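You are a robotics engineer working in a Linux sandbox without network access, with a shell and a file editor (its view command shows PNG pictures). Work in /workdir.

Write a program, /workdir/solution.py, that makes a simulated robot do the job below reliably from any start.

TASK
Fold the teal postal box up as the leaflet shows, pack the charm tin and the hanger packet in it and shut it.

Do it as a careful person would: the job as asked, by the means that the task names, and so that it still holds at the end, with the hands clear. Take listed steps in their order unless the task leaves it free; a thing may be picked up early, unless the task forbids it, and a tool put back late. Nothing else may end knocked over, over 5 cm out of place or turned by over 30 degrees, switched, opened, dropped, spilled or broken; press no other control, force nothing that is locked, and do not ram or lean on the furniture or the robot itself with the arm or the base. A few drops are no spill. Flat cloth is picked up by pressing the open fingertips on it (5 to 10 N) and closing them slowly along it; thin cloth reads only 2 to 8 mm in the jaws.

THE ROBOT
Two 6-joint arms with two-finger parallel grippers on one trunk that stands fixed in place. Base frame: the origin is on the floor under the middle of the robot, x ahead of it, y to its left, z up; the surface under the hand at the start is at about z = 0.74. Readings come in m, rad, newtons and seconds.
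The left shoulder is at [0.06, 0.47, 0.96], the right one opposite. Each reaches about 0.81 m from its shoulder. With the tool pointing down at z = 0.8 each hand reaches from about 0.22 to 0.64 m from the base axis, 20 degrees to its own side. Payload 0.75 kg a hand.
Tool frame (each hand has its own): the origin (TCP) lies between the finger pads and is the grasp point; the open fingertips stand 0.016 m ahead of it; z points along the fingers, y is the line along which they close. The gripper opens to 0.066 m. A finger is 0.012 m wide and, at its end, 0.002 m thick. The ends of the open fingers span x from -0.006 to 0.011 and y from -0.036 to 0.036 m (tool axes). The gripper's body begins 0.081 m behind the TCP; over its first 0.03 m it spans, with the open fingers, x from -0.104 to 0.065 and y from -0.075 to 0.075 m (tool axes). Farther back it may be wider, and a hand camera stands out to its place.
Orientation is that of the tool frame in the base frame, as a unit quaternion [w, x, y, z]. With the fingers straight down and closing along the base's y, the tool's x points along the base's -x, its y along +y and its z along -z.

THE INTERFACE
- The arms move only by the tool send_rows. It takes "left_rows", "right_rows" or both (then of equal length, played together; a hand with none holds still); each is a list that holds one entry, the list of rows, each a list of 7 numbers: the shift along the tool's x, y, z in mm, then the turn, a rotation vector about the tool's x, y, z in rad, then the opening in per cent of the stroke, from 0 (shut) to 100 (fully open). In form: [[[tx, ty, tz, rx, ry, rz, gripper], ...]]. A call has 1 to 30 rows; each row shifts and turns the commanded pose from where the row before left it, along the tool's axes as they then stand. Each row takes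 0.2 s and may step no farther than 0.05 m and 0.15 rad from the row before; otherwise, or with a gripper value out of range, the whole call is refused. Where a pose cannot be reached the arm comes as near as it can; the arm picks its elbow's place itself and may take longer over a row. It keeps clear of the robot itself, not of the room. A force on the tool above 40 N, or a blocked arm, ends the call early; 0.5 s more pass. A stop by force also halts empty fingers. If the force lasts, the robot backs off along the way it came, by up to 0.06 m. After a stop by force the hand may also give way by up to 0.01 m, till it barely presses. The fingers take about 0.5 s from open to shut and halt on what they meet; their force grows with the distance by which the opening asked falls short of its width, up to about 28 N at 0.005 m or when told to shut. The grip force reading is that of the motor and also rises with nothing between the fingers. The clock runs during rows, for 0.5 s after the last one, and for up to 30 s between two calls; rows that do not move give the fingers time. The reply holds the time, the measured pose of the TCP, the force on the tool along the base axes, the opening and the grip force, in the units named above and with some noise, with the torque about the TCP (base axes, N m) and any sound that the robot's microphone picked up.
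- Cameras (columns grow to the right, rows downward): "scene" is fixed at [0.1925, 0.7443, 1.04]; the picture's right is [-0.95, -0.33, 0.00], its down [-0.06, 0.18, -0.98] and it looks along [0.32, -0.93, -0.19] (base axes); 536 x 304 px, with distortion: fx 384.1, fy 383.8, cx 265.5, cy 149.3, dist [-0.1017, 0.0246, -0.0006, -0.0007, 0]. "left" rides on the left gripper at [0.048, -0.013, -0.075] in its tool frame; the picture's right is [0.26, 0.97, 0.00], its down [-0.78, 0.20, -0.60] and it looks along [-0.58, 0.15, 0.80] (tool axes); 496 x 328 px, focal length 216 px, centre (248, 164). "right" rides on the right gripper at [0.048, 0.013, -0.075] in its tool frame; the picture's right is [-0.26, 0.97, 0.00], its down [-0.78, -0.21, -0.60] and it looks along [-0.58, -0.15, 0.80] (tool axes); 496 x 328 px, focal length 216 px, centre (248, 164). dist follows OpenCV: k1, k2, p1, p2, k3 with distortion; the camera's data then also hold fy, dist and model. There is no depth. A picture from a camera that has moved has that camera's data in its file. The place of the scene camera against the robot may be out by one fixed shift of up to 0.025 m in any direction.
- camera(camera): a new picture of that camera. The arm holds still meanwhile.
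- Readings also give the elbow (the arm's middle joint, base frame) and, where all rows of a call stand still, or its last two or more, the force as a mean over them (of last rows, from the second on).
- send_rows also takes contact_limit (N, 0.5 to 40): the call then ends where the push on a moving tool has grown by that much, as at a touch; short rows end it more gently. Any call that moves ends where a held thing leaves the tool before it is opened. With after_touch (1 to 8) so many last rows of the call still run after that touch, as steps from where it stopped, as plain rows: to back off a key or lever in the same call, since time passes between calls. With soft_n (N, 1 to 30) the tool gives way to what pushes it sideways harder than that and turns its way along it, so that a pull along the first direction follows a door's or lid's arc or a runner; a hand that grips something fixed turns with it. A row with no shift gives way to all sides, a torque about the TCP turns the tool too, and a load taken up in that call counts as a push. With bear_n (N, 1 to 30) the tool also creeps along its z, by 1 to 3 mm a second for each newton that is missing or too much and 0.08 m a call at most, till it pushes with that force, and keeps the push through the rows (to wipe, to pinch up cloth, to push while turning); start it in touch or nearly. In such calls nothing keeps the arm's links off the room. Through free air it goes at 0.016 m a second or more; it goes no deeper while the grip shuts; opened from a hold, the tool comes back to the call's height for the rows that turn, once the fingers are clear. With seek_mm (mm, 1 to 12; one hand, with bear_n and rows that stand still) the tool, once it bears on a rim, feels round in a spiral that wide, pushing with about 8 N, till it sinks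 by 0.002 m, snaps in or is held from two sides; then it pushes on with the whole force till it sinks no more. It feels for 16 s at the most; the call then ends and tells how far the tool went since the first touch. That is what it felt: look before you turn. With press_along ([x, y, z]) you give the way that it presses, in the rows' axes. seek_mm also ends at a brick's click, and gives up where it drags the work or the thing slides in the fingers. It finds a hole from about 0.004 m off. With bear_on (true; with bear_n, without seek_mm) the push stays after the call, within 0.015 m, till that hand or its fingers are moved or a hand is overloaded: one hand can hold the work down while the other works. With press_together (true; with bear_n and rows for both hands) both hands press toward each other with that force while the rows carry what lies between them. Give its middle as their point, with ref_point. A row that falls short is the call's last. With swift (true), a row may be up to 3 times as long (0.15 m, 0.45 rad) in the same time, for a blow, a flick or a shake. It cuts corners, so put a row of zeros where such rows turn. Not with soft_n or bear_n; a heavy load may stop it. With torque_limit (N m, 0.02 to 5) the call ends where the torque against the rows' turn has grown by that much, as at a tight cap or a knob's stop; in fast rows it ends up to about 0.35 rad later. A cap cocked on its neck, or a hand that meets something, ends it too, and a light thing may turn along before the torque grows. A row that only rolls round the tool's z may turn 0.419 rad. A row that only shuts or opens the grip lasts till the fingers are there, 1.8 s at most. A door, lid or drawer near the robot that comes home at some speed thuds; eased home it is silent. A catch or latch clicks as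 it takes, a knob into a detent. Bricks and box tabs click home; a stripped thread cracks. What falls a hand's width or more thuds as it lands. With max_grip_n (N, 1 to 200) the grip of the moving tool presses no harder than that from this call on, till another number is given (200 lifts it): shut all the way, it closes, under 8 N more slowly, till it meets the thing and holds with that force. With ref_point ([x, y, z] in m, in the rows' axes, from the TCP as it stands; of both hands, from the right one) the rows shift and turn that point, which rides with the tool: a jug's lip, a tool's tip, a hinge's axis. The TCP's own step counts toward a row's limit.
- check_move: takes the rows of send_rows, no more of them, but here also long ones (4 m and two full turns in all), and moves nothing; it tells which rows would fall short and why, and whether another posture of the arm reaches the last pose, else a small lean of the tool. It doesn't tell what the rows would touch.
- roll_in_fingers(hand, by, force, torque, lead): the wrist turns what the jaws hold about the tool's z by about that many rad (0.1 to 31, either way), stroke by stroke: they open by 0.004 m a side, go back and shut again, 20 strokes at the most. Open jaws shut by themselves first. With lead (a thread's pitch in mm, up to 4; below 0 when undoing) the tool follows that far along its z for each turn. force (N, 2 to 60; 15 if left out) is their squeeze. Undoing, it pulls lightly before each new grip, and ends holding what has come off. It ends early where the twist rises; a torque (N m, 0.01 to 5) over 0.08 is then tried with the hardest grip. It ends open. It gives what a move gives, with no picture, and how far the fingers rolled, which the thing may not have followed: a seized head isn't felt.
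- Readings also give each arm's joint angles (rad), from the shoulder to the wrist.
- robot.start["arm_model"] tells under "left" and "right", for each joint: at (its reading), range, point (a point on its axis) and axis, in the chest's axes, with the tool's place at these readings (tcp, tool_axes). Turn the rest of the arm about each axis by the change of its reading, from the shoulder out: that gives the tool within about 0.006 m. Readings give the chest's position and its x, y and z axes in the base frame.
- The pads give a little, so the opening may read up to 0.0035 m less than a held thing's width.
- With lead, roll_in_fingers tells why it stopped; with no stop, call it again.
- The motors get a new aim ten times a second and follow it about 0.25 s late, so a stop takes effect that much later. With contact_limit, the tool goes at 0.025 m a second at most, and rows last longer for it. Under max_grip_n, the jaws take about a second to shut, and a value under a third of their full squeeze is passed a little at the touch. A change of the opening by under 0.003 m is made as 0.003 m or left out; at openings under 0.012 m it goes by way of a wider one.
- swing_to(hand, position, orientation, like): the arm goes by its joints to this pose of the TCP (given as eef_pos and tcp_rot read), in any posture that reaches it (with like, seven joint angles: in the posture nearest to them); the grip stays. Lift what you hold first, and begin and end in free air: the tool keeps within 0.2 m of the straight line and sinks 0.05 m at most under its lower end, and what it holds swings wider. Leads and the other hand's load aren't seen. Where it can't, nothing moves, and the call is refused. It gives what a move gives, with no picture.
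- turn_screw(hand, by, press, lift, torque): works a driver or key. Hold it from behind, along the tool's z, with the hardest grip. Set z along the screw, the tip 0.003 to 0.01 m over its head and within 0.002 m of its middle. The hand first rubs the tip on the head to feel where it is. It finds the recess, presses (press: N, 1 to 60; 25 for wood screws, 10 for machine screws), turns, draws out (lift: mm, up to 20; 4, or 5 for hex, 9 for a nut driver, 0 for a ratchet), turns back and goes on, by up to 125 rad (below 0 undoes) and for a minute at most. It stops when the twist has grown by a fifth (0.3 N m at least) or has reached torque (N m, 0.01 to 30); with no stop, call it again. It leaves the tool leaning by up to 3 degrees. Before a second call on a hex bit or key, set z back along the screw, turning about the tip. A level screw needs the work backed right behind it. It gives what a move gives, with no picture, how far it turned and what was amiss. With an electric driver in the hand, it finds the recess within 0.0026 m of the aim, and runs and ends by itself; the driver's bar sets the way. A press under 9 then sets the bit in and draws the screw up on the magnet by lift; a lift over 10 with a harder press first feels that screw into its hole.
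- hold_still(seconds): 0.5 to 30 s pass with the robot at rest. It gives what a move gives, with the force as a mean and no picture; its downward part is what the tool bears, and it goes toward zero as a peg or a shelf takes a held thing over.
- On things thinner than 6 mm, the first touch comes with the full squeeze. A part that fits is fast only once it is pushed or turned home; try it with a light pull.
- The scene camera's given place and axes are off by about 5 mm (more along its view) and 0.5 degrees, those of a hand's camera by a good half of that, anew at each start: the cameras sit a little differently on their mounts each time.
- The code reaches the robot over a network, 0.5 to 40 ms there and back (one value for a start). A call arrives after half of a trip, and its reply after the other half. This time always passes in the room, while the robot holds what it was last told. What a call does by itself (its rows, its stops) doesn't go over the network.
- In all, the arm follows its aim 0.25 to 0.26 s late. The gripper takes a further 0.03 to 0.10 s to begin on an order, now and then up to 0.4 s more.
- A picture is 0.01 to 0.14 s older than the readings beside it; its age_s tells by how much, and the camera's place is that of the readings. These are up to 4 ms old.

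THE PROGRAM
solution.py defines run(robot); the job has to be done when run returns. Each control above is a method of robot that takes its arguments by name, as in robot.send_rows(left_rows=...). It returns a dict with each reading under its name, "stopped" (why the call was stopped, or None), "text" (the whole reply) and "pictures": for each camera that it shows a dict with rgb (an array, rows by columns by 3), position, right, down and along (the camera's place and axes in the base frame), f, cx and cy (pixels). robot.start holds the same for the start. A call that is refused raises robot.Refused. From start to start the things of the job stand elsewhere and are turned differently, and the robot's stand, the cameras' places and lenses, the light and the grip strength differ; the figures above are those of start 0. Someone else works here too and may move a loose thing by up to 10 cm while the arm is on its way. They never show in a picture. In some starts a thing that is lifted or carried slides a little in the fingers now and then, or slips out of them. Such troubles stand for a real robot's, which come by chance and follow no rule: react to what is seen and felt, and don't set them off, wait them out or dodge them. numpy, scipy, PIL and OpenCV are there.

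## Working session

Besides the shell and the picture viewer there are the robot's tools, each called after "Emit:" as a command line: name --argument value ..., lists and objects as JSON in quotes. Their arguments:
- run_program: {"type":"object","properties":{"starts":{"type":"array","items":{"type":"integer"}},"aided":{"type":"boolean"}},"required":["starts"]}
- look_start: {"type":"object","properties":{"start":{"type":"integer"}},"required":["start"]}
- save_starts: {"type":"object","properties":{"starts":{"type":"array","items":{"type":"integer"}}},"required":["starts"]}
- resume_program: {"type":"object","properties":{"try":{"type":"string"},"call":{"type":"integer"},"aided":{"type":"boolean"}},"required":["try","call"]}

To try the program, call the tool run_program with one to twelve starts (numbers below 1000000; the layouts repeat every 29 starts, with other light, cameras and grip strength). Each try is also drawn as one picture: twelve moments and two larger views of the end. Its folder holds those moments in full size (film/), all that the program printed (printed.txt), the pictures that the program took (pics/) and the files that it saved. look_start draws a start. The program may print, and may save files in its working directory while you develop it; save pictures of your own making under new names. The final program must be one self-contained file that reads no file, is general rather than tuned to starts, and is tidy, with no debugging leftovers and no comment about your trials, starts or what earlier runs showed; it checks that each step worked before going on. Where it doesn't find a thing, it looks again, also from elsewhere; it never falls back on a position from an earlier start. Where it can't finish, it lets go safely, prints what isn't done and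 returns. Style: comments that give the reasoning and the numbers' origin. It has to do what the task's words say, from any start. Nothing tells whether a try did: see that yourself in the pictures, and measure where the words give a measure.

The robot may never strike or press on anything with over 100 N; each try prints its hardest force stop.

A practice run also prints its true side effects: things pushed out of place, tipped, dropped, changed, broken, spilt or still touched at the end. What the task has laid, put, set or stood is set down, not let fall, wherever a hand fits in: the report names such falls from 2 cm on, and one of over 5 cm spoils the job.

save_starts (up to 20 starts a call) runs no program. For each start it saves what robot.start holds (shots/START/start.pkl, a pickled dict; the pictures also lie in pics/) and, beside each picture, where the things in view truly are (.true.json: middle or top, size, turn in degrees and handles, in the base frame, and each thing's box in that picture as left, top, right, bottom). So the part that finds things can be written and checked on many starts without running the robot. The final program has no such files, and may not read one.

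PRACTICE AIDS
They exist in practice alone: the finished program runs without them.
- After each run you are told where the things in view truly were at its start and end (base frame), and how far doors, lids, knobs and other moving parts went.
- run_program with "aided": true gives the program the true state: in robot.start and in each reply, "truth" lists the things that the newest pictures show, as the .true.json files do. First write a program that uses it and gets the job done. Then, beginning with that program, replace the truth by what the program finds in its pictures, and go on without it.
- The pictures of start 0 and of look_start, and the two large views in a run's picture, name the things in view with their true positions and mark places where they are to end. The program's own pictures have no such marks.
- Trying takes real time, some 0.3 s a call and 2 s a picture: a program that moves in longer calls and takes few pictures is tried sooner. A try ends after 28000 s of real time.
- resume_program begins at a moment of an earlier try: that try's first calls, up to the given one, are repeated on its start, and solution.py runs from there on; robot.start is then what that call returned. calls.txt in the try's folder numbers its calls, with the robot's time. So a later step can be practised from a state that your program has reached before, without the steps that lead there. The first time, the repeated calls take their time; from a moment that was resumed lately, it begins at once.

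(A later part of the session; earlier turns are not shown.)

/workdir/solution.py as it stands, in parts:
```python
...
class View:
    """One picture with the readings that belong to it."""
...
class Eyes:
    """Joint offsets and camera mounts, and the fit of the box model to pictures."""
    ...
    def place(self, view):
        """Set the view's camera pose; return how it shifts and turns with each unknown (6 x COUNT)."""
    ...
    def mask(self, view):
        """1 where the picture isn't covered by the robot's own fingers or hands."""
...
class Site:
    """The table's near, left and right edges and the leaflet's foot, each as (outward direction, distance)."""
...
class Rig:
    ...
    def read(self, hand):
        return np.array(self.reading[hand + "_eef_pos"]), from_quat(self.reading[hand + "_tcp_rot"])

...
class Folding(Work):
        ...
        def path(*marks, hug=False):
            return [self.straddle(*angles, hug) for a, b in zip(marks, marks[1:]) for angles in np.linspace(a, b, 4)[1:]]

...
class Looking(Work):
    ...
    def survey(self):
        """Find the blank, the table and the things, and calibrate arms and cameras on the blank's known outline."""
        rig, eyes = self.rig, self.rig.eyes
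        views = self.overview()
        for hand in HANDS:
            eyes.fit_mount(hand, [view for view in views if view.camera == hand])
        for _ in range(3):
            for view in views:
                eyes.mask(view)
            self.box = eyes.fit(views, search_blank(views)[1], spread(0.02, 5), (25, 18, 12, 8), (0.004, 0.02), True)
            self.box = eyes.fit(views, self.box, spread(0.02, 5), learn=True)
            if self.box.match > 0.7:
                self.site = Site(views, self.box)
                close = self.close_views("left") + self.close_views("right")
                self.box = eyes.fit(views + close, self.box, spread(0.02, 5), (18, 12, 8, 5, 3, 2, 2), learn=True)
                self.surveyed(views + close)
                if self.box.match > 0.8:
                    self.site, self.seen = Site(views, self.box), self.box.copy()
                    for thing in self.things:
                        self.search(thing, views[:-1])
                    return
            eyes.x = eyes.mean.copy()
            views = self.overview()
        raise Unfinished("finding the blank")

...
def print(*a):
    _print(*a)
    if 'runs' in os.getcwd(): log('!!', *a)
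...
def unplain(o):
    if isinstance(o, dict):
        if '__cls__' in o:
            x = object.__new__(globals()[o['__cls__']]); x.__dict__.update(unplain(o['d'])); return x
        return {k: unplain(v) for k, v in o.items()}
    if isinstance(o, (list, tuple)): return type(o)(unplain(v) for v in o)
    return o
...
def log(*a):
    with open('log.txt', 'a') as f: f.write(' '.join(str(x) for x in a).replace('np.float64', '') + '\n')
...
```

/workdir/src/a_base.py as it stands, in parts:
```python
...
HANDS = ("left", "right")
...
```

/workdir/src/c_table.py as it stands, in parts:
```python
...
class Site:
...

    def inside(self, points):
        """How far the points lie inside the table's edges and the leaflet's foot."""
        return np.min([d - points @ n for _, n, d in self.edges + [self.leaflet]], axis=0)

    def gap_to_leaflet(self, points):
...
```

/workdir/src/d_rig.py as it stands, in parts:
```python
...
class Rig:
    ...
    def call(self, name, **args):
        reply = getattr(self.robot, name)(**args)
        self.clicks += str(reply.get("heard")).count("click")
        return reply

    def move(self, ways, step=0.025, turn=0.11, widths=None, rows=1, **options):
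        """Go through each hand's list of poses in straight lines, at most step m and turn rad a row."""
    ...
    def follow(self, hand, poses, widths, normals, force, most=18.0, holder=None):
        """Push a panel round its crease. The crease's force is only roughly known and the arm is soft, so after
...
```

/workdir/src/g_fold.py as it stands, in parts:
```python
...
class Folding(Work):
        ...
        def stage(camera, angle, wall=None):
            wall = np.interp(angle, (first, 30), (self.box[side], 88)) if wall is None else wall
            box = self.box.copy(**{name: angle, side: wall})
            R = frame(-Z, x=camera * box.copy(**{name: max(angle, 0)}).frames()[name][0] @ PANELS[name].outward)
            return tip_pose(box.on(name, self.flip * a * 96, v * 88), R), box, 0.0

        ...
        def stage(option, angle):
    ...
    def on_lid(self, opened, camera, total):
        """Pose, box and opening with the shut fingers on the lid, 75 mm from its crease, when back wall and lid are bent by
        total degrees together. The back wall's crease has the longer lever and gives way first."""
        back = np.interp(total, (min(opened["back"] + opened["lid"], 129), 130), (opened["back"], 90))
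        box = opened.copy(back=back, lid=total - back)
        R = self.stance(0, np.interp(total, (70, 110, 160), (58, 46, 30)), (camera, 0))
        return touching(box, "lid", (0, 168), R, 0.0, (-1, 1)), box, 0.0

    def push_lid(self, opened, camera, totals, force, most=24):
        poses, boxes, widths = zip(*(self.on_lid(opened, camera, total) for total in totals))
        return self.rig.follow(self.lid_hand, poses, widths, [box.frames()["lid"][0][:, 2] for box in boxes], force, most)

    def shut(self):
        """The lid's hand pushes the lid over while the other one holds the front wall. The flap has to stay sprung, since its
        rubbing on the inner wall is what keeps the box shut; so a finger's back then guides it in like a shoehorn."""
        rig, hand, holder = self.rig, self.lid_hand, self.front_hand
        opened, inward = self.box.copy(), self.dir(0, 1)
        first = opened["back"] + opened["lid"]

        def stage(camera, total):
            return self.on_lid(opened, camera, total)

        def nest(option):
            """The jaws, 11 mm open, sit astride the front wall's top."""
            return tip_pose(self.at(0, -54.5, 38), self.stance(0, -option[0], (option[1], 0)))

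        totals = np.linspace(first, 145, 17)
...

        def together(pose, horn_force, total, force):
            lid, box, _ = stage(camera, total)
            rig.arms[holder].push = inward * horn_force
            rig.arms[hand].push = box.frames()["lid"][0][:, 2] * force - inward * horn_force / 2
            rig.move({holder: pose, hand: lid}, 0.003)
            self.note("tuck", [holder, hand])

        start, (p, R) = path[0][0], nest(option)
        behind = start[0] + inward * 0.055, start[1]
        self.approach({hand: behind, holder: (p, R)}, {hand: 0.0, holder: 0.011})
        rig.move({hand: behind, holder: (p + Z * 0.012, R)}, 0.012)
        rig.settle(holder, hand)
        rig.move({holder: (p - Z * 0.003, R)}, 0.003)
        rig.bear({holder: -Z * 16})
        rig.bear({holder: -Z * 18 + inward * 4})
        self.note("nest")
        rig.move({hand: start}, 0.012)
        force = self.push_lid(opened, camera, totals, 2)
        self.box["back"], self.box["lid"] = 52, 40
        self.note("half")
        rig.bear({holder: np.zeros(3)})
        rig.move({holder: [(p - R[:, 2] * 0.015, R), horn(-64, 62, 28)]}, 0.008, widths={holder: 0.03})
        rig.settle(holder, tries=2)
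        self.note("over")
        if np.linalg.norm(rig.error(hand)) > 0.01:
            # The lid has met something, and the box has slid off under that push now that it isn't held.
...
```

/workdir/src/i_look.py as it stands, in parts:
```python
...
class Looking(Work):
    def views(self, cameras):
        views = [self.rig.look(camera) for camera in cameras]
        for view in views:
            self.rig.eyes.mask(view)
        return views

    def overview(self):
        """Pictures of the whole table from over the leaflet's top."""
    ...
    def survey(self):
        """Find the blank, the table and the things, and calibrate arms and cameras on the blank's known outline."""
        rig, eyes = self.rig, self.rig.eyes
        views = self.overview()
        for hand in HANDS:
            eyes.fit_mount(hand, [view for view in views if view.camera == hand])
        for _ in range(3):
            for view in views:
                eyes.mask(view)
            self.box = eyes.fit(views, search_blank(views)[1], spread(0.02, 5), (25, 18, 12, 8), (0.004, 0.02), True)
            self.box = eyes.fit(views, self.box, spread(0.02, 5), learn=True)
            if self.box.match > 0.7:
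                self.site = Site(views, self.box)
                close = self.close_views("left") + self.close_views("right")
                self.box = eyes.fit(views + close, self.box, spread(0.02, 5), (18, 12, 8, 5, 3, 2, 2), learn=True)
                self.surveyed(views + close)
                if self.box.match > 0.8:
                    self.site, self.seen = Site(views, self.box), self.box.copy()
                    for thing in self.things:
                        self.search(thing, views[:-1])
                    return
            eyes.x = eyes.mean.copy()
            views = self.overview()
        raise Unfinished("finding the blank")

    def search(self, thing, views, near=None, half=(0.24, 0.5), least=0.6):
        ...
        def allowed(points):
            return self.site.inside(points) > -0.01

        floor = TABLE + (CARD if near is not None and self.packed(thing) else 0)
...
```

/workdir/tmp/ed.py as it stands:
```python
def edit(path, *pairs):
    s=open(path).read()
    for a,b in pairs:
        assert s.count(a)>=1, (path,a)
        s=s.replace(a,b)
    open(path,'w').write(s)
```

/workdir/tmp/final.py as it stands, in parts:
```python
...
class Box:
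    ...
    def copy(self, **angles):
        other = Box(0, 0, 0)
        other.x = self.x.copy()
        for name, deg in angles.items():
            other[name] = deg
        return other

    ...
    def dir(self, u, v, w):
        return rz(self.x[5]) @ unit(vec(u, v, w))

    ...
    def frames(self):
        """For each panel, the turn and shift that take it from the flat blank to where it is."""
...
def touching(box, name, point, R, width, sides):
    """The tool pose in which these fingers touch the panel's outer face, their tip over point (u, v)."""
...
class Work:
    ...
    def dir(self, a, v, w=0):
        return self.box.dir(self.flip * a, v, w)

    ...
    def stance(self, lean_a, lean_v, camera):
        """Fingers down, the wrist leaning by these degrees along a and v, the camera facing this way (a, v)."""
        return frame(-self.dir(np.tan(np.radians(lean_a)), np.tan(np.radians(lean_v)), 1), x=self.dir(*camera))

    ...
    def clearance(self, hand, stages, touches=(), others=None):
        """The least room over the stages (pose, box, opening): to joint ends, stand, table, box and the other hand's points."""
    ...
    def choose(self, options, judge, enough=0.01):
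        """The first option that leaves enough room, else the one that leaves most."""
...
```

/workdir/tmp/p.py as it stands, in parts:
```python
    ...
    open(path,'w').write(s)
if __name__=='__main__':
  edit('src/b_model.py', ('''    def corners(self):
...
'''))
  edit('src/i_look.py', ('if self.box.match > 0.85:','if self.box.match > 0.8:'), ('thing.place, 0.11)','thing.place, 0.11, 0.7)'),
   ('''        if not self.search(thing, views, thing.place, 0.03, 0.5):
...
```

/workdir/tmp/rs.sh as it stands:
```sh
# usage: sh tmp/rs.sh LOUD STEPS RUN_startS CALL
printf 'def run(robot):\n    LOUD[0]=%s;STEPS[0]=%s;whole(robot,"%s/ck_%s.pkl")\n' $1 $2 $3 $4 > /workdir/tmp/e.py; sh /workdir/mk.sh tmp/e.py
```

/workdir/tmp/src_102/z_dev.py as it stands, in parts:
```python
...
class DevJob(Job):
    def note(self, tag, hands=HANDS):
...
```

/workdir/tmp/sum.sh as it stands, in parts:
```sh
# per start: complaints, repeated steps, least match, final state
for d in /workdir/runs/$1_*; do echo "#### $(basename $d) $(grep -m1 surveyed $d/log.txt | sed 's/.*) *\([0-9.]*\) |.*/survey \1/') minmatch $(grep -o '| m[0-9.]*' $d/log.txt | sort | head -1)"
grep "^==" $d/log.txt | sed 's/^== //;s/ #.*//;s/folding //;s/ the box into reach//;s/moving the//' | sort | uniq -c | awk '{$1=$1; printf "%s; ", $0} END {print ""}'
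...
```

View /workdir/tmp/m.png

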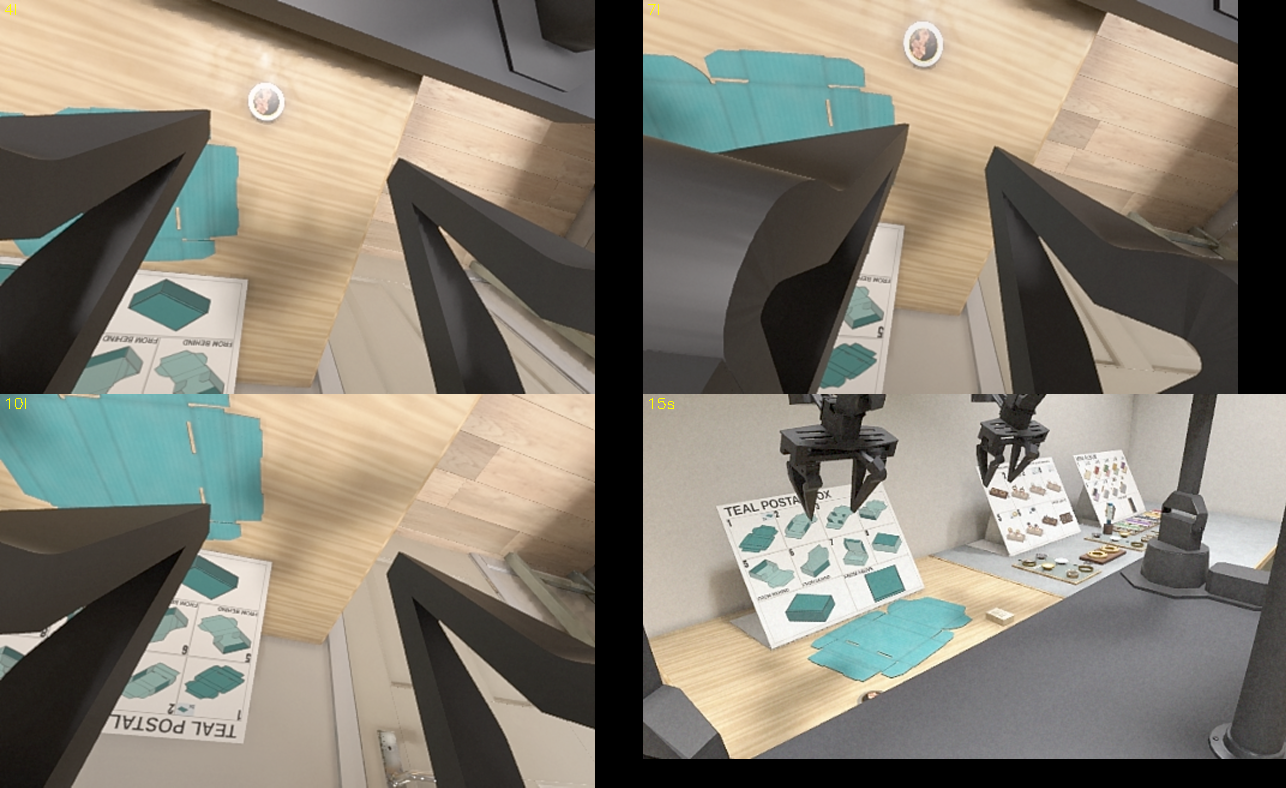

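```bash
cd /workdir; cat > tmp/site_cmp.py <<'E'
import sys,pickle,glob,os,re; sys.path.insert(0,'/workdir')
from solution import *
from multiprocessing import Pool
def load(d):
    cks=sorted(glob.glob(d+'/ck_*.pkl'),key=lambda p:int(re.findall(r'ck_(\d+)',p)[0]) if re.findall(r'ck_(\d+)',p) else 9999)
    dd,extra=pickle.load(open(cks[0],'rb')); E=Eyes(); E.x=unplain(dd)['eyes'].x; box=unplain(extra)['box']
    vs=[]
    for p in sorted(glob.glob(d+'/v00*.pkl'))[:9]:
        cam,pic,rd,ex,tb=pickle.load(open(p,'rb'))[:5]; v=View(cam,pic,rd); E.place(v); E.mask(v); vs.append(v)
    return vs,box,E
def f(d):
    try: vs,box,E=load(d)
    except Exception as e: return d,repr(e)[:60]
    out=''
    for use in (vs,vs[:-1]):
        s=Site(use,box); out+=' | '+' '.join('%.2f/%d/%.3f'%(a,round(np.degrees(np.arctan2(n[1],n[0]))),dd) for a,n,dd in s.edges+[s.leaflet])
    return os.path.basename(d),out
if __name__=='__main__':
    seen={}
    for d in sorted(glob.glob('/workdir/runs/*_start*')):
        if os.path.exists(d+'/v0015.pkl') and os.path.exists(d+'/log.txt') and 'surveyed' in open(d+'/log.txt').read(200): seen[d.split('start')[1]]=d
    with Pool(4) as p:
        for r in p.imap(f,seen.values()): print(*r)
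E
nproc; timeout 550 python3 tmp/site_cmp.py; ls shots | wc -l; ls shots | tr '\n' ' '
```

```text
2
062_start10  | 0.80/92/0.421 0.77/-178/-0.200 0.96/-88/0.409 0.95/-4/0.587 | 0.88/90/0.429 0.87/180/-0.196 0.95/-90/0.371 0.95/-4/0.587
096_start0  | 0.91/90/0.430 0.81/180/-0.253 0.89/-90/0.370 0.95/6/0.681 | 0.93/90/0.425 0.79/180/-0.253 0.94/-90/0.370 0.86/6/0.681
096_start16  | 0.94/90/0.329 0.95/180/-0.259 0.92/-90/0.466 0.95/-12/0.674 | 0.96/90/0.329 0.95/180/-0.259 0.94/-90/0.466 0.95/-12/0.674
074_start21  | 0.74/90/0.479 0.95/180/-0.206 0.97/-90/0.316 0.94/6/0.651 | 0.91/90/0.479 0.95/180/-0.211 0.97/-90/0.316 0.92/4/0.652
096_start7  | 0.87/90/0.433 0.97/180/-0.203 0.96/-90/0.362 0.95/6/0.627 | 0.95/90/0.433 0.96/180/-0.208 0.98/-90/0.362 0.95/6/0.627
096_start22  | 0.90/90/0.327 0.94/180/-0.252 0.95/-90/0.463 0.94/0/0.692 | 0.96/90/0.327 0.95/180/-0.252 0.95/-90/0.463 0.94/0/0.692
101_start1  | 0.49/134/0.286 0.81/-136/-0.110 0.95/-46/0.509 0.95/40/0.535 | 0.51/134/0.286 0.78/-136/-0.110 0.95/-46/0.509 0.95/40/0.535
101_start20  | 0.87/90/0.428 0.70/180/-0.191 0.98/-90/0.367 0.95/-8/0.578 | 0.90/90/0.428 0.69/180/-0.181 0.98/-90/0.367 0.94/-8/0.578
101_start3  | 0.84/90/0.374 0.93/180/-0.252 0.96/-90/0.426 0.95/2/0.673 | 0.95/90/0.374 0.91/180/-0.252 0.94/-90/0.416 0.87/0/0.667
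101_start6  | 0.94/90/0.380 0.74/180/-0.198 0.94/-90/0.420 0.94/-2/0.552 | 0.94/90/0.380 0.78/180/-0.198 0.95/-90/0.415 0.94/0/0.553
102_start41  | 0.91/90/0.332 0.77/180/-0.191 0.94/-90/0.463 0.95/-2/0.574 | 0.95/90/0.332 0.79/180/-0.186 0.94/-90/0.463 0.95/-2/0.574
102_start44  | 0.93/88/0.297 0.78/178/-0.201 0.98/-92/0.518 0.95/0/0.587 | 0.95/90/0.280 0.77/180/-0.192 0.92/-90/0.515 0.95/2/0.582
102_start50  | 0.86/88/0.513 0.84/178/-0.214 0.87/-92/0.302 0.94/6/0.649 | 0.91/90/0.478 0.96/180/-0.210 0.97/-90/0.317 0.93/4/0.645
102_start56  | 0.88/90/0.386 0.95/180/-0.256 0.94/-90/0.414 0.95/8/0.681 | 0.95/90/0.386 0.95/180/-0.256 0.96/-90/0.414 0.95/8/0.681
107_start31  | 0.70/92/0.360 0.92/-178/-0.246 0.97/-88/0.450 0.95/-2/0.696 | 0.94/90/0.386 0.95/180/-0.256 0.92/-90/0.414 0.94/-2/0.696
107_start33  | 0.89/90/0.333 0.84/180/-0.191 0.96/-90/0.462 0.94/-2/0.597 | 0.93/90/0.333 0.91/180/-0.191 0.97/-90/0.462 0.94/-2/0.592
107_start37  | 0.94/90/0.383 0.97/180/-0.198 0.94/-90/0.422 0.94/2/0.641 | 0.95/90/0.383 0.97/180/-0.198 0.94/-90/0.412 0.84/2/0.636
107_start39  | 0.77/90/0.428 0.86/180/-0.194 0.95/-90/0.367 0.95/-4/0.585 | 0.93/90/0.423 0.84/180/-0.194 0.97/-90/0.367 0.95/-4/0.585
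107_start63  | 0.93/90/0.384 0.85/180/-0.287 0.94/-90/0.411 0.79/4/0.569 | 0.95/90/0.384 0.87/180/-0.192 0.97/-90/0.411 0.83/4/0.569
107_start67  | 0.88/90/0.382 0.81/180/-0.248 0.91/-90/0.413 0.95/0/0.668 | 0.93/90/0.382 0.81/180/-0.248 0.95/-90/0.413 0.95/0/0.668
29
0 1 10 11 12 13 14 15 16 17 18 19 2 20 21 22 23 24 25 26 27 28 3 4 5 6 7 8 9 
```

```bash
cd /workdir; sed -n '/== folding the inner wall/,/== folding the flap/p' runs/107_start31/log.txt | cut -c1-190; echo; sed -n '/== shutting/,$p' runs/107_start37/log.txt | cut -c1-190 | head -24
```

```text
== folding the inner wall #361
  chose ((0, 32), 35, 0, 180) 0.005
levered#397 F [  0.1 -50.2  16.3] e[ 0.1  0.1 -1.6] F[-2 -5  0] 
pinch w16.8#405 F [  1.2 -50.7  14.9] e[ 1.2  0.2 -0.1] F[-1 -1  1] 
tabs0  #406 F [  2.5 -48.6  18.7] e[2.5 2.3 3.7] F[-1 -2 -2] 
pinch w9.3#407 F [  2.3 -52.3  16.4] e[ 2.3 -1.4  1.4] F[ 0  2 -2] 
  #408 ['heard: click, click']
tabs2  #411 F [  1.6 -52.4  13.9] e[ 1.6 -1.5 -1.1] F[ -1   0 -15] 
  #412 ['stopped in row 2 (left hand): the force on the tool passed its limit at 40 N (the readings are from after the stop); the commanded pose is now the mea']
!! folding the inner wall: stopped in row 2 (left hand): the force on the tool passed its limit at 40 N (the readings are from after the stop); the commanded pose is now the measured one
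  second look (0.3698 -0.0247 180.0) front=89 top=80 inner=99 lid=16 sideR=91 fearR=89 bearR=93 sideL=91 fearL=89 bearL=91 0.76
  inspect #425 (0.367 -0.023 180) front=89 top=80 inner=99 lid=16 sideR=92 sideL=91  | m0.83 [ 2.  -1.8] 0.1 
== folding a wing #425
== sliding the box into reach #425
  chose (('front', (0, -76, 3.3)), 0, 'left', -1) 0.023
  second look (0.3631 0.0602 180.1) front=89 top=80 inner=99 lid=16 sideR=91 fearR=89 bearR=92 sideL=91 fearL=89 bearL=91 0.73
  inspect #440 (0.361 0.062 -180)  | m0.82 [ 2.2 -1.4] 0.2 
  chose (20, -1) 0.013
  chose (((5.0), 120), 35, 0, 0) 0.005
under  #447 L [ 94.8 141.5  33. ] e[0.8 0.4 0.5] F[0 0 0] 
held   #453 F [  4.6 116.1   5.9] e[-0.4 -3.9 -0.6] F[  5   9 -33] L [ 94.2 139.5  30.8] e[ 0.2 -1.6 -1.8] F[-3  3  4] 
leaf   #474 F [  4.6 114.6   5.2] e[-0.4 -5.4 -1.3] F[  6  12 -34] L [ 48.9 155.8   8.4] e[ 1.5  3.3 -0.2] F[ 1 -3 -5] 
  inspect #483 (0.357 0.066 -178) lid=14 wingL=103  | m0.77 [ 2.4 -1.4] 0.2 wingL~108
== folding a wing #483
== sliding the box into reach #483
  chose (('front', (0, -76, 3.3)), 0, 'left', -1) 0.023
  inspect #496 (0.392 0.060 179)  | m0.76 [ 1.8 -1.1] 0.8 wingL~109
  chose (20, -1) 0.012
  chose (((-5.0), 120), 35, 0, 0) 0.005
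under  #502 L [-93.8 142.1  32.8] e[0.6 1.  0.3] F[ 1 -3 -2] 
held   #508 F [ -5.2 116.3   5.9] e[-0.2 -3.7 -0.6] F[  4   8 -32] L [-96.9 139.7  31. ] e[-2.5 -1.4 -1.6] F[-1  4  4] 
  #515 ['stopped in row 2 (left hand): the force on the tool passed its limit at 40 N (the readings are from after the stop); the commanded pose is now the mea']
!! folding a wing: stopped in row 2 (left hand): the force on the tool passed its limit at 40 N (the readings are from after the stop); the commanded pose is now the measured one
  second look (0.3950 0.0704 182.1) front=89 top=80 inner=99 lid=14 sideR=91 fearR=89 bearR=93 wingR=42 sideL=91 fearL=89 bearL=89 wingL=109 0.73
  inspect #526 (0.392 0.072 -178) wingR=42  | m0.82 [ 2.5 -1. ] 0.0 wingL~109
== folding a wing #526
== moving the charm tin aside #526
  chose ((-3.0, 'left', 0, 0, 0, 0), ()) 0.037
  charm tin #529 0.92 [493.5 213. ] 0 err [0.5 1. ] 42 z0.748
at     #532 F [ 103.3 -138.9    5.1] e[-0.7 -0.6  0.1] F[ 1  1 -1] 
got 48.6#533 F [ 103.5 -138.7    4.7] e[-0.5 -0.4 -0.3] F[1 0 0] 
put    #538 F [ 111.3 -166.2    4.9] e[-0.3 -1.1  0.9] F[ 2  1 -3] 
  charm tin #542 0.91 [501.5 241.5] 0 err [1.5 1.5] 43 z0.748
  second look (0.3946 0.0704 182.0) front=89 top=80 inner=99 lid=14 sideR=91 fearR=89 bearR=93 wingR=44 sideL=91 fearL=89 bearL=89 wingL=109 0.71
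  inspect #550  | m0.78 [ 2.4 -1. ] -0.0 wingL~109
  chose (20, -1) 0.012
  chose (((-5.0), 120), 35, 0, 90) 0.004
under  #557 L [-93.2 140.6  33.4] e[ 1.2 -0.5  0.9] F[-1  1  0] 
held   #563 F [ -5.5 116.6   4.3] e[-0.5 -3.4 -0.1] F[  5   9 -33] L [-92.5 139.8  33.4] e[ 1.9 -1.3  0.9] F[-3  4  3] 
leaf   #584 F [ -5.8 115.    4. ] e[-0.8 -5.  -0.4] F[  7  13 -36] L [-51.3 153.1   7.3] e[-2.7  0.1 -1.2] F[ 2 -1 -2] 
  second look (0.3926 0.0746 182.0) front=89 top=80 inner=99 lid=14 sideR=91 fearR=89 bearR=90 wingR=103 sideL=91 fearL=89 bearL=89 wingL=110 0.64
  inspect #597 (0.391 0.076 -179) wingR=103  | m0.76 [ 2.  -0.9] 0.8 wingL~110
== folding the flap #597

== shutting the lid #752
  chose -1 0.022
  chose (45, -1) 0.013
nest   #760 F [  2.3 -52.8  36.8] e[2.3 1.7 1.8] F[ -2   2 -17] L [  0.5 204.4  60.3] e[ 0.4 -0.9 -0.3] F[-1  2  2] 
half   #780 F [  2.3 -53.2  36.4] e[2.3 1.3 1.4] F[ -2   2 -17] L [ 0.  -8.7 88. ] e[ 0.  -2.5  3.8] F[ -1  -5 -10] 
over   #782 F [  0.1 -77.7  54.1] e[ 0.1 -0.5 -0.9] F[-1 -1  1] L [-5.2 -8.4 77.2] e[-5.2 -2.2 -7.1] F[-3  1 -2] 
tuck   #783 F [  0.6 -66.4  48.4] e[ 0.6 -1.   1.2] F[ 2  3 -3] L [-12.1 -12.5  76.5] e[-12.2  -6.3  -7.8] F[-2  3 -1] 
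tuck   #784 F [  0.6 -50.4  41.7] e[0.6 2.  2.3] F[ 0  3 -2] L [-12.2 -12.6  76.5] e[-12.3  -6.3  -7.7] F[-2  1 -2] 
tuck   #785 F [  0.6 -50.6  21.3] e[ 0.6 -0.4 -0.1] F[0 2 0] L [-12.8 -14.6  60.7] e[-12.8  -2.3 -13.7] F[-1  0 -3] 
tuck   #786 F [  0.3 -49.6  20.9] e[0.3 1.2 0.4] F[-1 -2  1] L [-13.6 -16.   50.8] e[-13.6  -0.5 -16.7] F[ 0  0 -4] 
!! shutting the lid: a panel doesn't give way
  inspect #793 (0.393 0.109 179) top=94 inner=85 back=48 lid=49 wingR=101 bearL=89  | m0.77 [-6.4 -1.9] 0.5 top~80 inner~99
== shutting the lid #793
== sliding the box into reach #793
  chose (('sideR', (100, 0, 0)), -25, 'left', 1) 0.008
  second look (0.3865 0.0606 180.4) front=89 top=80 inner=99 back=50 lid=47 flap=68 sideR=91 fearR=89 bearR=89 wingR=105 sideL=91 fearL=89 bearL=91 wingL=107 0.68
  inspect #808 (0.393 0.063 -180)  | m0.78 [-7.1 -2. ] 0.3 top~80 inner~99 wingR~107
  chose -1 0.026
  chose (45, -1) 0.012
nest   #819 F [  0.3 -56.3  33.6] e[ 0.3 -1.8 -1.4] F[  0   5 -17] L [  1.6 127.7 107.1] e[ 1.6 -0.2  1.3] F[-1  1  0] 
half   #837 F [ -0.1 -54.9  33.5] e[-0.1 -0.4 -1.5] F[ -1   3 -15] L [ 1.1 -7.3 85. ] e[ 1.1 -1.1  0.8] F[-2  3  1] 
over   #839 F [  0.4 -76.5  54.4] e[ 0.4  0.7 -0.5] F[-2 -2  3] L [ 1.4 -8.2 84.7] e[ 1.4 -2.   0.4] F[-4  6  3] 
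tuck   #840 F [  0.4 -65.6  48.1] e[ 0.4 -0.3  0.9] F[ 1  2 -2] L [ 1.5 -8.3 84.6] e[ 1.5 -2.1  0.4] F[-4  6  3] 
tuck   #841 F [  0.6 -52.6  38.5] e[ 0.6 -0.2 -0.9] F[-2  3  2] L [ 1.6 -8.2 84.5] e[ 1.7 -2.   0.3] F[-4  5  3] 
```

```bash
cd /workdir; sed -n '/def roll_over/,/def set_lid/p' src/g_fold.py
```

```text
    def roll_over(self):
        """Roll wall top and inner wall over the ears. Simply pushed over, the wall top closes to 98 degrees and the
        tabs wedge on the floor. So the front wall is let lean out again, and the inner wall is levered down over the
        ears' rim, which bends its own crease. Then both fingers close the fold."""
        rig, hand, holder = self.rig, self.front_hand, self.lid_hand
        front, top, inner = (self.box[name] for name in ("front", "top", "inner"))

        def path(*marks, hug=False):
            return [self.straddle(*angles, hug) for a, b in zip(marks, marks[1:]) for angles in np.linspace(a, b, 4)[1:]]

        def push(stages, force, most):
            poses, boxes, widths = zip(*stages)
            rig.follow(hand, poses, widths, [box.frames()["inner"][0][:, 2] for box in boxes], force, most)

        # Front wall, wall top and inner wall in degrees. From landed on, the inner wall slides over the rim of the ears.
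        start, landed, halfway, levered = (front - 10, top - 4, inner - 4), (77, 97, 12), (79, 74, 49), (85, 48, 92)
        if top + inner < 35:
            over = path(start, (88, top, inner), (90, 35, 12), (85, 70, 12), landed) + path(landed, halfway)
        else:  # already hooked by a go that didn't latch
            over = path(start, (72, 64, 44), halfway)
        lever, hug = path(halfway, (81, 56, 78), levered), path((90, 58, 74), (90, 78, 88), hug=True)
        hold = self.plan_hold(holder, [(0, 32), (0, 42)], (over + lever + hug)[::-3])
        (p, R), _, width = self.straddle(*start)
        self.approach({hand: (p + Z * 0.04, R), holder: hold}, {hand: width, holder: 0.0})
        self.hold(holder, hold, 22)
        rig.move({hand: (p, R)}, 0.012)
        rig.settle(hand, tries=2)
        try:
            push(over + lever, 1, 18)
            rig.call("hold_still", seconds=4)
            self.note("levered", [hand])
            push(hug, 3, 5)
            self.press_tabs()
        except Setback:
            # Unlatched, the fold springs open and would hang on half-open jaws.
            rig.arms[hand].push = np.zeros(3)
            rig.grip(hand, STROKE)
            raise

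    def press_tabs(self):
        """Pinch the inner wall to the front wall and rock the hand. Rocked outward, the inner finger rises and lifts the
        dragging tabs off the floor; rocked inward, it takes the wall down with it till they click into their slots."""
        rig, hand = self.rig, self.front_hand
        tip, rig.clicks = self.at(0, -50.9, 15), 0

        def pinch(lean, force, grip, width=0.0):
            rig.arms[hand].push = -Z * force
            rig.squeeze(hand, tip_pose(tip, self.stance(0, lean, (-1, 0))), width, max_grip_n=grip)

        pinch(-9, 0, 16)
        self.withdraw(self.lid_hand)
        # Grip and downward force in N, gently at first. Both walls and the ears between them are 9.5 mm thick.
        for grip, force in [(16, 16)] * 2 + [(22, 16)] * 2 + [(22, 22)] + [(28, 22)] * 3:
            pinch(-6, 0, grip)
            closed = rig.width(hand) < 0.0115
            self.note("pinch w%.1f" % (rig.width(hand) * 1e3), [hand])
            if rig.width(hand) > 0.022:
                raise Setback("the inner wall doesn't come up to the front wall")
            for lean in (0, 4, 8, 11) if closed else (8,):
                pinch(lean, force * closed, grip)
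            self.note("tabs%d" % rig.clicks, [hand])
            if rig.clicks >= 2:
                break
        pinch(0, 0, 200, 0.03 if rig.clicks else STROKE)
        self.box["front"], self.box["top"], self.box["inner"] = (89, 80, 99) if rig.clicks else (53, 55, 58)
        self.withdraw(*HANDS)

    def set_lid(self):
```

```bash
cd /workdir; python3 - <<'E'
import sys; sys.path.insert(0,'tmp')
from ed import edit
edit('src/i_look.py',('''        views = self.overview()
        for hand in HANDS:
            eyes.fit_mount''','''        views = self.overview()
        for hand in HANDS:
            eyes.fit_mount'''),('self.site = Site(views, self.box)','self.site = Site(views[:-1], self.box)  # to the scene camera, the robot\'s stand may hide an edge'),
 ('self.site, self.seen = Site(views, self.box), self.box.copy()','self.site, self.seen = Site(views[:-1], self.box), self.box.copy()'),
 ('''            return self.site.inside(points) > -0.01
''','''            # Like things lie on the tables to either side; toward the robot there's nothing to mistake.
            return self.site.inside(points, near=False) > -0.01
'''))
edit('src/c_table.py',('''    def inside(self, points):
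        """How far the points lie inside the table's edges and the leaflet's foot."""
        return np.min([d - points @ n for _, n, d in self.edges + [self.leaflet]], axis=0)
''','''    def inside(self, points, near=True):
        """How far the points lie inside the table's edges, with or without the near one, and the leaflet's foot."""
        edges = self.edges if near else self.edges[::2]
        return np.min([d - points @ n for _, n, d in edges + [self.leaflet]], axis=0)
'''))
E
sh tmp/rs.sh 3 1 107_start37 752
cat > tmp/maxf.py <<'E'
import pickle,sys,glob,re,numpy as np
for d in sorted(sum((glob.glob('runs/%s_*'%a) for a in sys.argv[1:]),[])):
    steps=[(int(m.group(2)),m.group(1)) for m in re.finditer(r'== (.*) #(\d+)',open(d+'/log.txt').read())]
    f=open(d+'/log.pkl','rb'); best={}
    while 1:
        try: n,r,_=pickle.load(f)
        except EOFError: break
        s=[w for k,w in steps if k<n]
        if not s: continue
        s=s[-1].replace('folding ','').replace('the ','').replace('a ','').split()[0]
        best[s]=max(best.get(s,0),*(np.linalg.norm(r[h+'_force']) for h in('left','right')))
    print(d[5:],' '.join('%s %.0f'%kv for kv in best.items()))
E
python3 tmp/maxf.py 101 102 107
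```

```text
101_start1 moving 27 sliding 28 an 22 front 24 inner 24 back 16 packing 26 lid 20
101_start20 moving 23 sliding 29 side 26 an 21 front 24 inner 26 flap 25 back 22 packing 22 lid 24
101_start3 moving 20 side 28 sliding 28 an 22 front 21 inner 26 back 17 packing 21 lid 24
101_start6 moving 25 sliding 29 side 24 an 22 front 24 inner 24 flap 23 back 16 packing 25 lid 23
102_start41 moving 23 sliding 28 side 27 an 26 front 24 inner 23 back 19 packing 27 shutting 34
102_start44 moving 29 sliding 30 side 26 an 24 front 26 inner 22 flap 21 back 18 packing 31 shutting 38
102_start50 moving 22 sliding 28 side 25 an 23 front 24 inner 26 flap 26 back 19 packing 22 shutting 23
102_start56 moving 29 side 24 sliding 28 an 24 front 20 inner 27 flap 23 back 16 packing 20 shutting 22
107_start31 sliding 33 side 26 an 23 front 23 inner 24 moving 23 flap 21 back 17 packing 31
107_start33 moving 30 side 26 sliding 32 an 24 front 23 inner 22 flap 22 back 16 packing 23 shutting 24
107_start37 moving 26 sliding 31 side 28 an 24 front 24 inner 24 back 18 packing 26 shutting 28
107_start39 moving 21 sliding 35 side 26 an 25 front 23 inner 23 flap 26 back 16 packing 29 shutting 25
107_start63 moving 19
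107_start67 moving 24 sliding 34 side 27 an 24 front 22 inner 24 flap 21 back 19 packing 32 shutting 21
```

Emit:
resume_program --try "107_start37" --call 752 --aided true

```text
start 37: the program ran to its end; ended at 1267 s after 89 calls; force stops 0; side effects: none; picture: runs/108_start37/film.png
truly, at the start (base frame, m): teal postal box middle [0.397, -0.063, 0.741], turned -96.0 degrees; charm tin middle [0.468, 0.205, 0.748], turned -25.0 degrees; teal postal box inside top [0.399, -0.063, 0.743], turned -96.0 degrees; hanger packet middle [0.335, -0.319, 0.748], turned 126.0 degrees; teal postal box left front ear middle [0.333, 0.041, 0.741], turned to -0.0 degrees (shut 90.0, open 0.0); teal postal box right side middle [0.387, -0.158, 0.741], turned to 0.0 degrees (shut 90.0, open 0.0); teal postal box right front ear middle [0.312, -0.15, 0.741], turned to -0.0 degrees (shut 90.0, open 0.0); teal postal box left side middle [0.408, 0.033, 0.741], turned to 0.0 degrees (shut 90.0, open 0.0); teal postal box right back ear middle [0.46, -0.166, 0.741], turned to 0.0 degrees (shut 90.0, open 0.0); teal postal box front wall middle [0.324, -0.055, 0.741], turned to -0.0 degrees (shut 90.0, open 0.0); teal postal box back wall middle [0.471, -0.071, 0.741], turned to -0.0 degrees (shut 90.0, open 0.0); teal postal box left back ear middle [0.48, 0.025, 0.741], turned to 0.0 degrees (shut 90.0, open 0.0); teal postal box wall top middle [0.301, -0.052, 0.741], turned to -0.0 degrees (shut 90.0, open 0.0); teal postal box right lid wing middle [0.532, -0.164, 0.741], turned to 0.0 degrees (shut 90.0, open 0.0); teal postal box inner wall middle [0.279, -0.05, 0.741], turned to 0.0 degrees (shut 90.0, open 0.0); teal postal box lid middle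 [0.539, -0.078, 0.741], turned to -0.0 degrees (shut 90.0, open 0.0)
truly, at the end (base frame, m): teal postal box inside top [0.402, 0.074, 0.743], turned -180.0 degrees; teal postal box wall top middle [0.402, 0.127, 0.78], turned to 93.9 degrees (shut 90.0, open 0.0); teal postal box back wall middle [0.402, 0.021, 0.761], turned to 86.7 degrees (shut 90.0, open 0.0); teal postal box front wall middle [0.402, 0.13, 0.761], turned to 89.3 degrees (shut 90.0, open 0.0); teal postal box lid flap middle [0.402, 0.119, 0.767], turned to 86.8 degrees (shut 90.0, open 0.0); teal postal box inner wall middle [0.402, 0.123, 0.761], turned to 85.1 degrees (shut 90.0, open 0.0); teal postal box lid middle [0.402, 0.069, 0.781], turned to 92.3 degrees (shut 90.0, open 0.0); teal postal box right side middle [0.326, 0.076, 0.761], turned to 92.0 degrees (shut 90.0, open 0.0); teal postal box left side middle [0.478, 0.076, 0.761], turned to 92.0 degrees (shut 90.0, open 0.0); box leaflet middle [0.74, 0.059, 0.873], turned -88.0 degrees
truly, parts that move: teal postal box left front ear turns from 90 (shut) to 0 (open) degrees: -0 at the start, -68.1 to 150.3 on the way, 90 at the end; teal postal box right side turns from 90 (shut) to 0 (open) degrees: 0 at the start, 0 to 159.2 on the way, 92 at the end; teal postal box right front ear turns from 90 (shut) to 0 (open) degrees: -0 at the start, -74.7 to 153.5 on the way, 89.5 at the end; teal postal box left side turns from 90 (shut) to 0 (open) degrees: 0 at the start, -0.1 to 158.8 on the way, 92 at the end; teal postal box right back ear turns from 90 (shut) to 0 (open) degrees: 0 at the start, -74.7 to 152.7 on the way, 89.4 at the end; teal postal box front wall turns from 90 (shut) to 0 (open) degrees: -0 at the start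, -0 to 91.1 on the way, 89.3 at the end; teal postal box back wall turns from 90 (shut) to 0 (open) degrees: -0 at the start, -2.4 to 87.2 on the way, 86.7 at the end; teal postal box left back ear turns from 90 (shut) to 0 (open) degrees: 0 at the start, -73.3 to 151.2 on the way, 89.4 at the end
DONE
```

```bash
cd /workdir; cat runs/108_start37/log.txt | cut -c1-200 | head -40
```

```text
== shutting the lid #752
  chose -1 0.022
  chose (45, -1) 0.013
nest   #761 F [ -0.1 -52.5  36.8] e[-0.1  2.   1.8] F[  0   3 -19] L [  0.9 205.   59.8] e[ 0.9 -0.3 -0.8] F[-2  2  3] (0.399 0.075 -180) top=91 inner=88 
     k99 #764 e[-0.6 -1.4  0.4] push[ 0. -1.  1.] w0/0 front=91 
     k100 #766 e[ 0.9 -2.4  0.7] push[ 0. -1.  1.] w0/0 top=93 inner=86 back=20 lid=32 
     k101 #768 e[ 1.1 -0.9 -1.6] push[ 0. -1.  0.] w0/0 back=23 lid=35 
     k102 #770 e[ 1.2  0.6 -2.9] push[ 0. -1.  0.] w0/0 back=27 lid=37 
     k103 #772 e[ 1.1  0.2 -1.6] push[ 0. -1.  1.] w0/0 back=30 lid=42 
     k104 #774 e[ 0.4  0.6 -2.3] push[ 0. -2.  0.] w0/0 back=33 lid=46 
     k105 #776 e[ 2.1  0.1 -1.5] push[ 0. -2.  0.] w0/0 back=36 lid=51 
     k106 #778 e[ 1.2 -0.6  0.9] push[ 0. -2.  0.] w0/0 back=39 lid=54 
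     k107 #780 e[2.4 0.1 0.8] push[ 0. -2. -0.] w0/0 back=43 lid=58 
     k108 #782 e[ 2.3 -1.   0.5] push[ 0. -2. -0.] w0/0 back=45 lid=62 
     k109 #784 e[0.8 0.1 0.1] push[ 0. -2. -0.] w0/0 back=47 lid=68 
     k110 #786 e[ 0.8 -0.8 -0.5] push[ 0. -2. -1.] w0/0 back=52 lid=69 bearL=88 
     k111 #788 e[0.5 0.2 0.2] push[ 0. -1. -1.] w0/0 back=58 bearL=96 
     k112 #790 e[ 0.3 -0.1  1.5] push[ 0. -1. -1.] w0/0 back=65 lid=67 bearL=112 wingL=105 
     k113 #792 e[ 0.3 -1.2  4.2] push[ 0. -1. -1.] w0/0 back=71 lid=65 bearL=124 wingL=107 tilt1
     k114 #796 e[-0.1 -2.5  6.7] push[ 0. -6. -7.] w0/0 back=76 lid=64 bearL=129 wingL=111 
     k115 #798 e[ 1.  -1.3  3.4] push[ 0. -6. -9.] w0/0 back=78 lid=69 bearL=111 wingL=135 
half   #799 F [  0.3 -52.9  36.4] e[0.3 1.6 1.4] F[  0   3 -19] L [-1.  -7.6 87.7] e[-1.  -1.4  3.4] F[  2  -9 -12] 
over   #802 F [ -0.1 -76.5  55.5] e[-0.1  0.7  0.5] F[0 0 0] L [-5.6 -8.6 78.1] e[-5.6 -2.3 -6.1] F[-2  0 -3] front=89 back=83 lid=70 bearL=113 wingL=142 
tuck   #804 F [ -0.  -66.   47.8] e[-0.  -0.6  0.7] F[ 1  3 -2] L [-8.1 -9.  74.1] e[ -8.1  -2.7 -10.1] F[-3  2 -1] lid=72 flap=74 bearL=111 wingL=147 
tuck   #806 F [ -0.4 -51.7  40.9] e[-0.4  0.8  1.4] F[ 1  5 -3] L [-8.1 -9.1 74.4] e[-8.1 -2.8 -9.9] F[-3  0 -1] flap=105 
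tuck   #808 F [ -0.8 -50.1  21.7] e[-0.8  0.2  0.3] F[ 1  3 -1] L [ -9.1 -12.7  60.8] e[ -9.1  -0.4 -13.7] F[-2  0 -3] (0.398 0.072 180) back=85 lid=81 flap=103 bearL=101 wingL=155 
tuck   #810 F [ -1.3 -48.2  20.9] e[-1.3  2.6  0.3] F[-1 -2  1] L [-10.3 -14.6  49.9] e[-10.3   0.9 -17.6] F[-2  2 -3] lid=89 flap=111 bearL=89 wingL=131 
     k116 #812 e[ 10.2   1.8 -15.6] push[  0.  -5. -15.] w0/0 
     k117 #814 e[  9.4   1.  -13.6] push[  0.  -3. -13.] w0/0 back=87 flap=114 wingL=133 
     k118 #816 e[  7.7   1.  -10. ] push[  0.  -2. -10.] w0/0 (0.399 0.074 -180) 
in     #817 F [  0.3 -50.4  20.7] e[0.3 0.4 0.2] F[-1 -1  1] L [ -7.7 -17.6  47.9] e[ -7.7   1.  -10. ] F[ 1 -1 -5] 
out    #820 F [ -0.3 -55.1  22.4] e[-0.3 -0.9 -2.8] F[-2 -2  5] L [ -5.3 -18.9  50.3] e[-5.3 -0.3 -7.6] F[-1  4  1] (0.399 0.076 -179) flap=108 wingL=130 
out    #822 F [  1.5 -60.3  30.1] e[ 1.5 -0.9  0. ] F[-1  0  1] L [ -4.  -18.4  50.5] e[-4.1  0.1 -7.4] F[-1  4  2] flap=89 
out    #824 F [  0.8 -64.5  34.6] e[ 0.8  1.  -1.4] F[-3 -4  6] L [ -3.6 -18.3  50.5] e[-3.6  0.2 -7.4] F[-2  4  2] (0.401 0.075 -180) 
off    #826 F [ -0.2 -94.4  65.3] e[-0.2  0.1 -0.7] F[-1 -1  2] L [ -3.6 -18.3  50.5] e[-3.6  0.2 -7.4] F[-2  4  2] 
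     k119 #828 e[ 2.3 -0.6 -1.8] push[ 0. -1. -6.] w0/0 wingL=132 
     k120 #830 e[ 2.6  0.3 -2.1] push[ 0. -0. -5.] w0/0 lid=93 flap=86 wingL=141 
     k121 #832 e[ 2.6  0.5 -1.4] push[ 0.  0. -5.] w0/0 lid=95 flap=84 wingL=148 
down   #833 F [ -1.  -94.7  65.3] e[-1.  -0.1 -0.7] F[0 0 0] L [ -2.6 -20.2  40.3] e[-2.6  0.5 -1.4] F[ 2 -3 -6] 
  inspect #841 lid=92 flap=87 wingL=139  | m0.94 [-6.7 -0.8] 0.4 top~80 inner~99 wingL~107
```

```bash
cd /workdir; sed -n '/def raise_back/,/def on_lid/p' src/g_fold.py; sed -n '/^def touching/,$p' src/e_room.py; grep -n "def finger" -A14 src/*.py | head -50; grep -n "wing\|bear\|\"back\"\|\"lid\"\|\"flap\"" src/b_model.py | head -20; grep -h -A12 "== folding the back wall" runs/107_start37/log.txt | cut -c1-170
```

```text
    def raise_back(self, top=50):
        """Raise the back wall by the lid. From 50 degrees it springs back to 20, which leaves the tray open from above and
        the lid high enough for the hand that shuts it."""
        rig, hand, holder = self.rig, self.lid_hand, self.front_hand

        def stage(camera, angle):
            box = self.box.copy(back=angle, lid=np.interp(angle, (0, 6, 12, 25), (self.box["lid"], 21, 30, 38)))
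            R = self.stance(0, np.interp(angle, (12, 45), (55, 38)), (camera, 0))
            width = np.interp(angle, (0, 45), (STROKE, 0.055))
            return touching(box, "lid", (0, np.interp(angle, (0, 20), (176, 168))), R, width, self.rear_finger(R)), box, width

        angles = np.r_[0, 3, 6, 9, np.linspace(12, top, 8)]
        camera = self.choose((-1, 1), lambda c: self.clearance(hand, [stage(c, t) for t in angles[::2]], ("lid", "flap")))
        path = [stage(camera, t) for t in angles]
        hold = self.plan_hold(holder, [(0, 5), (0, -5)], path[::3] + path[-1:])
        (under, R), _, width = path[0]
        under[2] = TABLE + lowest(R, width) + 0.0025
        behind = under + self.dir(0, 1) * 0.025
        self.approach({hand: (behind, R), holder: hold}, {hand: width, holder: 0.0})
        self.hold(holder, hold, 18)
        self.alight(hand, (behind + Z * 0.002, R))
        rig.move({hand: (under, R)}, 0.004)
        poses, boxes, widths = zip(*path)
        rig.follow(hand, poses, widths, [box.frames()["lid"][0][:, 2] for box in boxes], 2)
        rig.call("hold_still", seconds=6)
        rig.arms[hand].push = np.zeros(3)
        p, R = poses[-1]
        rig.move({hand: (p + self.dir(0, 1) * 0.11, R)}, 0.012)
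        self.box["back"], self.box["lid"] = 18, 26
        self.withdraw(*HANDS)

    def on_lid(self, opened, camera, total):
def touching(box, name, point, R, width, sides):
    """The tool pose in which these fingers touch the panel's outer face, their tip over point (u, v)."""
    panel, (A, t) = PANELS[name], box.frames()[name]
    p = tip_pose(box.on(name, *point), R, width, sides[0] if len(sides) == 1 else 0)[0]
    q = (p + finger_skin(width, sides, 0.0015) @ R.T - t) @ A
    over = (q @ panel.normals.T <= (panel.normals * panel.corners).sum(1)).all(1)
    return p - A[:, 2] * (q[over, 2].max() + CARD / 2), R
src/b_model.py:172:def finger(width, side, back=False):
src/b_model.py-173-    """Corners of one finger's tapering end in the tool frame; with back, of the whole finger. The figures, in mm,
src/b_model.py-174-    follow the finger's outline in the hand's camera."""
src/b_model.py-175-    pts = [(x, y, 16.1) for x in (-1.4, 8.1) for y in (0.1, 2.8)]
src/b_model.py-176-    pts += [(x, y, -30) for x in (-17.9, 17.9) for y in (4.55, 21.3)]
src/b_model.py-177-    if back:
src/b_model.py-178-        pts += [(x, y, -52) for x in (-22, 31) for y in (4.5, 25)]
src/b_model.py-179-        pts += [(x, y, -74) for x in (-20, 20) for y in (4.5, 25)]
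src/b_model.py-180-    pts = np.array(pts) / 1000
src/b_model.py-181-    pts[:, 1] = side * (pts[:, 1] + width / 2)
src/b_model.py-182-    return pts
src/b_model.py-183-
src/b_model.py-184-
src/b_model.py-185-def cuboid(x, y, z):
src/b_model.py-186-    return np.array([(a, b, c) for a in x for b in y for c in z]) / 1000
--
src/b_model.py:211:def finger_skin(width, sides=(-1, 1), step=0.006):
src/b_model.py-212-    return np.vstack([_shut_finger_skin(s, step) + Y * s * width / 2 for s in sides])
14:    blank: u runs along the front wall, v toward the lid, both from the floor's middle. fear, bear: front and back ear."""
19:           "back": ("base", (0, 54.2), (0, 1), _mirror([(76.5, 54.2), (76.5, 93.1)])),
20:           "lid": ("back", (0, 93.1), (0, 1), _mirror([(72, 93.1), (72, 191.1)])),
21:           "flap": ("lid", (0, 191.1), (0, 1), _mirror([(66.7, 191.1), (55.5, 221.3)]))}
29:        out["bear" + tag] = ("side" + tag, (s * 96.7, 50.7), (0, 1),
31:        out["wing" + tag] = ("lid", (s * 72, 142), (s, 0),
== folding the back wall #644
  chose -1 0.024
  chose ((0, 5), 25, 0, 180) 0.009
  inspect #675 (0.397 0.075 -180) back=17 lid=29  | m0.80 [-6.1 -0.9] 0.2 back~22 lid~21 wingL~108
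== packing #675
  chose (((-2.4378114459297326), 'left', 0, 330, 0, 0), ()) 0.002
  charm tin #678 0.90 [483.  241.5] 0 err [-7.  -0.5] 155 z0.748
at     #683 F [  92.9 -165.8    5.9] e[0.2 1.2 0.9] F[ 0  0 -1] 
!! packing: the charm tin isn't in the fingers
  charm tin #690 0.76 [417. 297.] 0 err [-8. -1.] 157 z0.748
  inspect #690  | m0.82 [-5.8 -1.4] 0.2 wingL~107
== packing #690
  chose (((-2.4141731294054436), 'left', 0, 210, 0, 0), ()) 0.002
```

```bash
cd /workdir; python3 - <<'E'
import sys; sys.path.insert(0,'tmp')
from ed import edit
edit('src/g_fold.py',('''    def shut(self):
''','''    def on_root(self, camera):
        """Stages that take the back wall up to the ears by a push 12 mm from the lid's crease, which hardly bends the lid."""
        first, stages = self.box["back"], []
        for angle in np.linspace(first, 88, 13):
            box = self.box.copy(back=angle, lid=np.interp(angle, (first, 88), (self.box["lid"], max(self.box["lid"], 44))))
            point = 0, np.interp(angle, (20, 35), (123, 105))
            stages.append((touching(box, "lid", point, self.stance(0, 50, (camera, 0)), 0.0, (-1, 1)), box, 0.0))
        return stages

    def crease_back(self, camera):
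        """If the lid bends ahead of the back wall, the wings run into the back ears instead of passing over them."""
        rig, hand = self.rig, self.lid_hand
        poses, boxes, widths = zip(*self.on_root(camera))
        rig.move({hand: poses[0]}, 0.012)
        rig.follow(hand, poses, widths, [box.frames()["lid"][0][:, 2] for box in boxes], 2, 12)
        self.note("root")
        rig.call("hold_still", seconds=5)
        rig.arms[hand].push = np.zeros(3)
        rig.move({hand: (poses[-1][0] + self.dir(0, 1) * 0.07, poses[-1][1])}, 0.008)
        self.box["back"] = 50

    def shut(self):
'''),('''        opened, inward = self.box.copy(), self.dir(0, 1)
        first = opened["back"] + opened["lid"]
''','''        opened, inward = self.box.copy(back=max(self.box["back"], 50)), self.dir(0, 1)
        first = opened["back"] + opened["lid"]
'''),('''        camera = self.choose((-1, 1), lambda c: self.clearance(
            hand, [stage(c, t) for t in np.linspace(first, 180, 7)], ("lid", "flap")))
''','''        camera = self.choose((-1, 1), lambda c: self.clearance(
            hand, self.on_root(c)[::4] + [stage(c, t) for t in np.linspace(first, 180, 7)], ("back", "lid", "flap")))
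'''),('''        start, (p, R) = path[0][0], nest(option)
        behind = start[0] + inward * 0.055, start[1]
''','''        start, (p, R) = path[0][0], nest(option)
        behind = self.on_lid(self.box, camera, self.box["back"] + self.box["lid"])[0]
        behind = behind[0] + inward * 0.055, behind[1]
'''),('''        rig.move({hand: start}, 0.012)
        force = self.push_lid(opened''','''        self.crease_back(camera)
        rig.move({hand: [(start[0] + inward * 0.025, start[1]), start]}, 0.012)
        force = self.push_lid(opened'''))
E
sh tmp/rs.sh 3 1 107_start37 752
```

```text
(no output)
```

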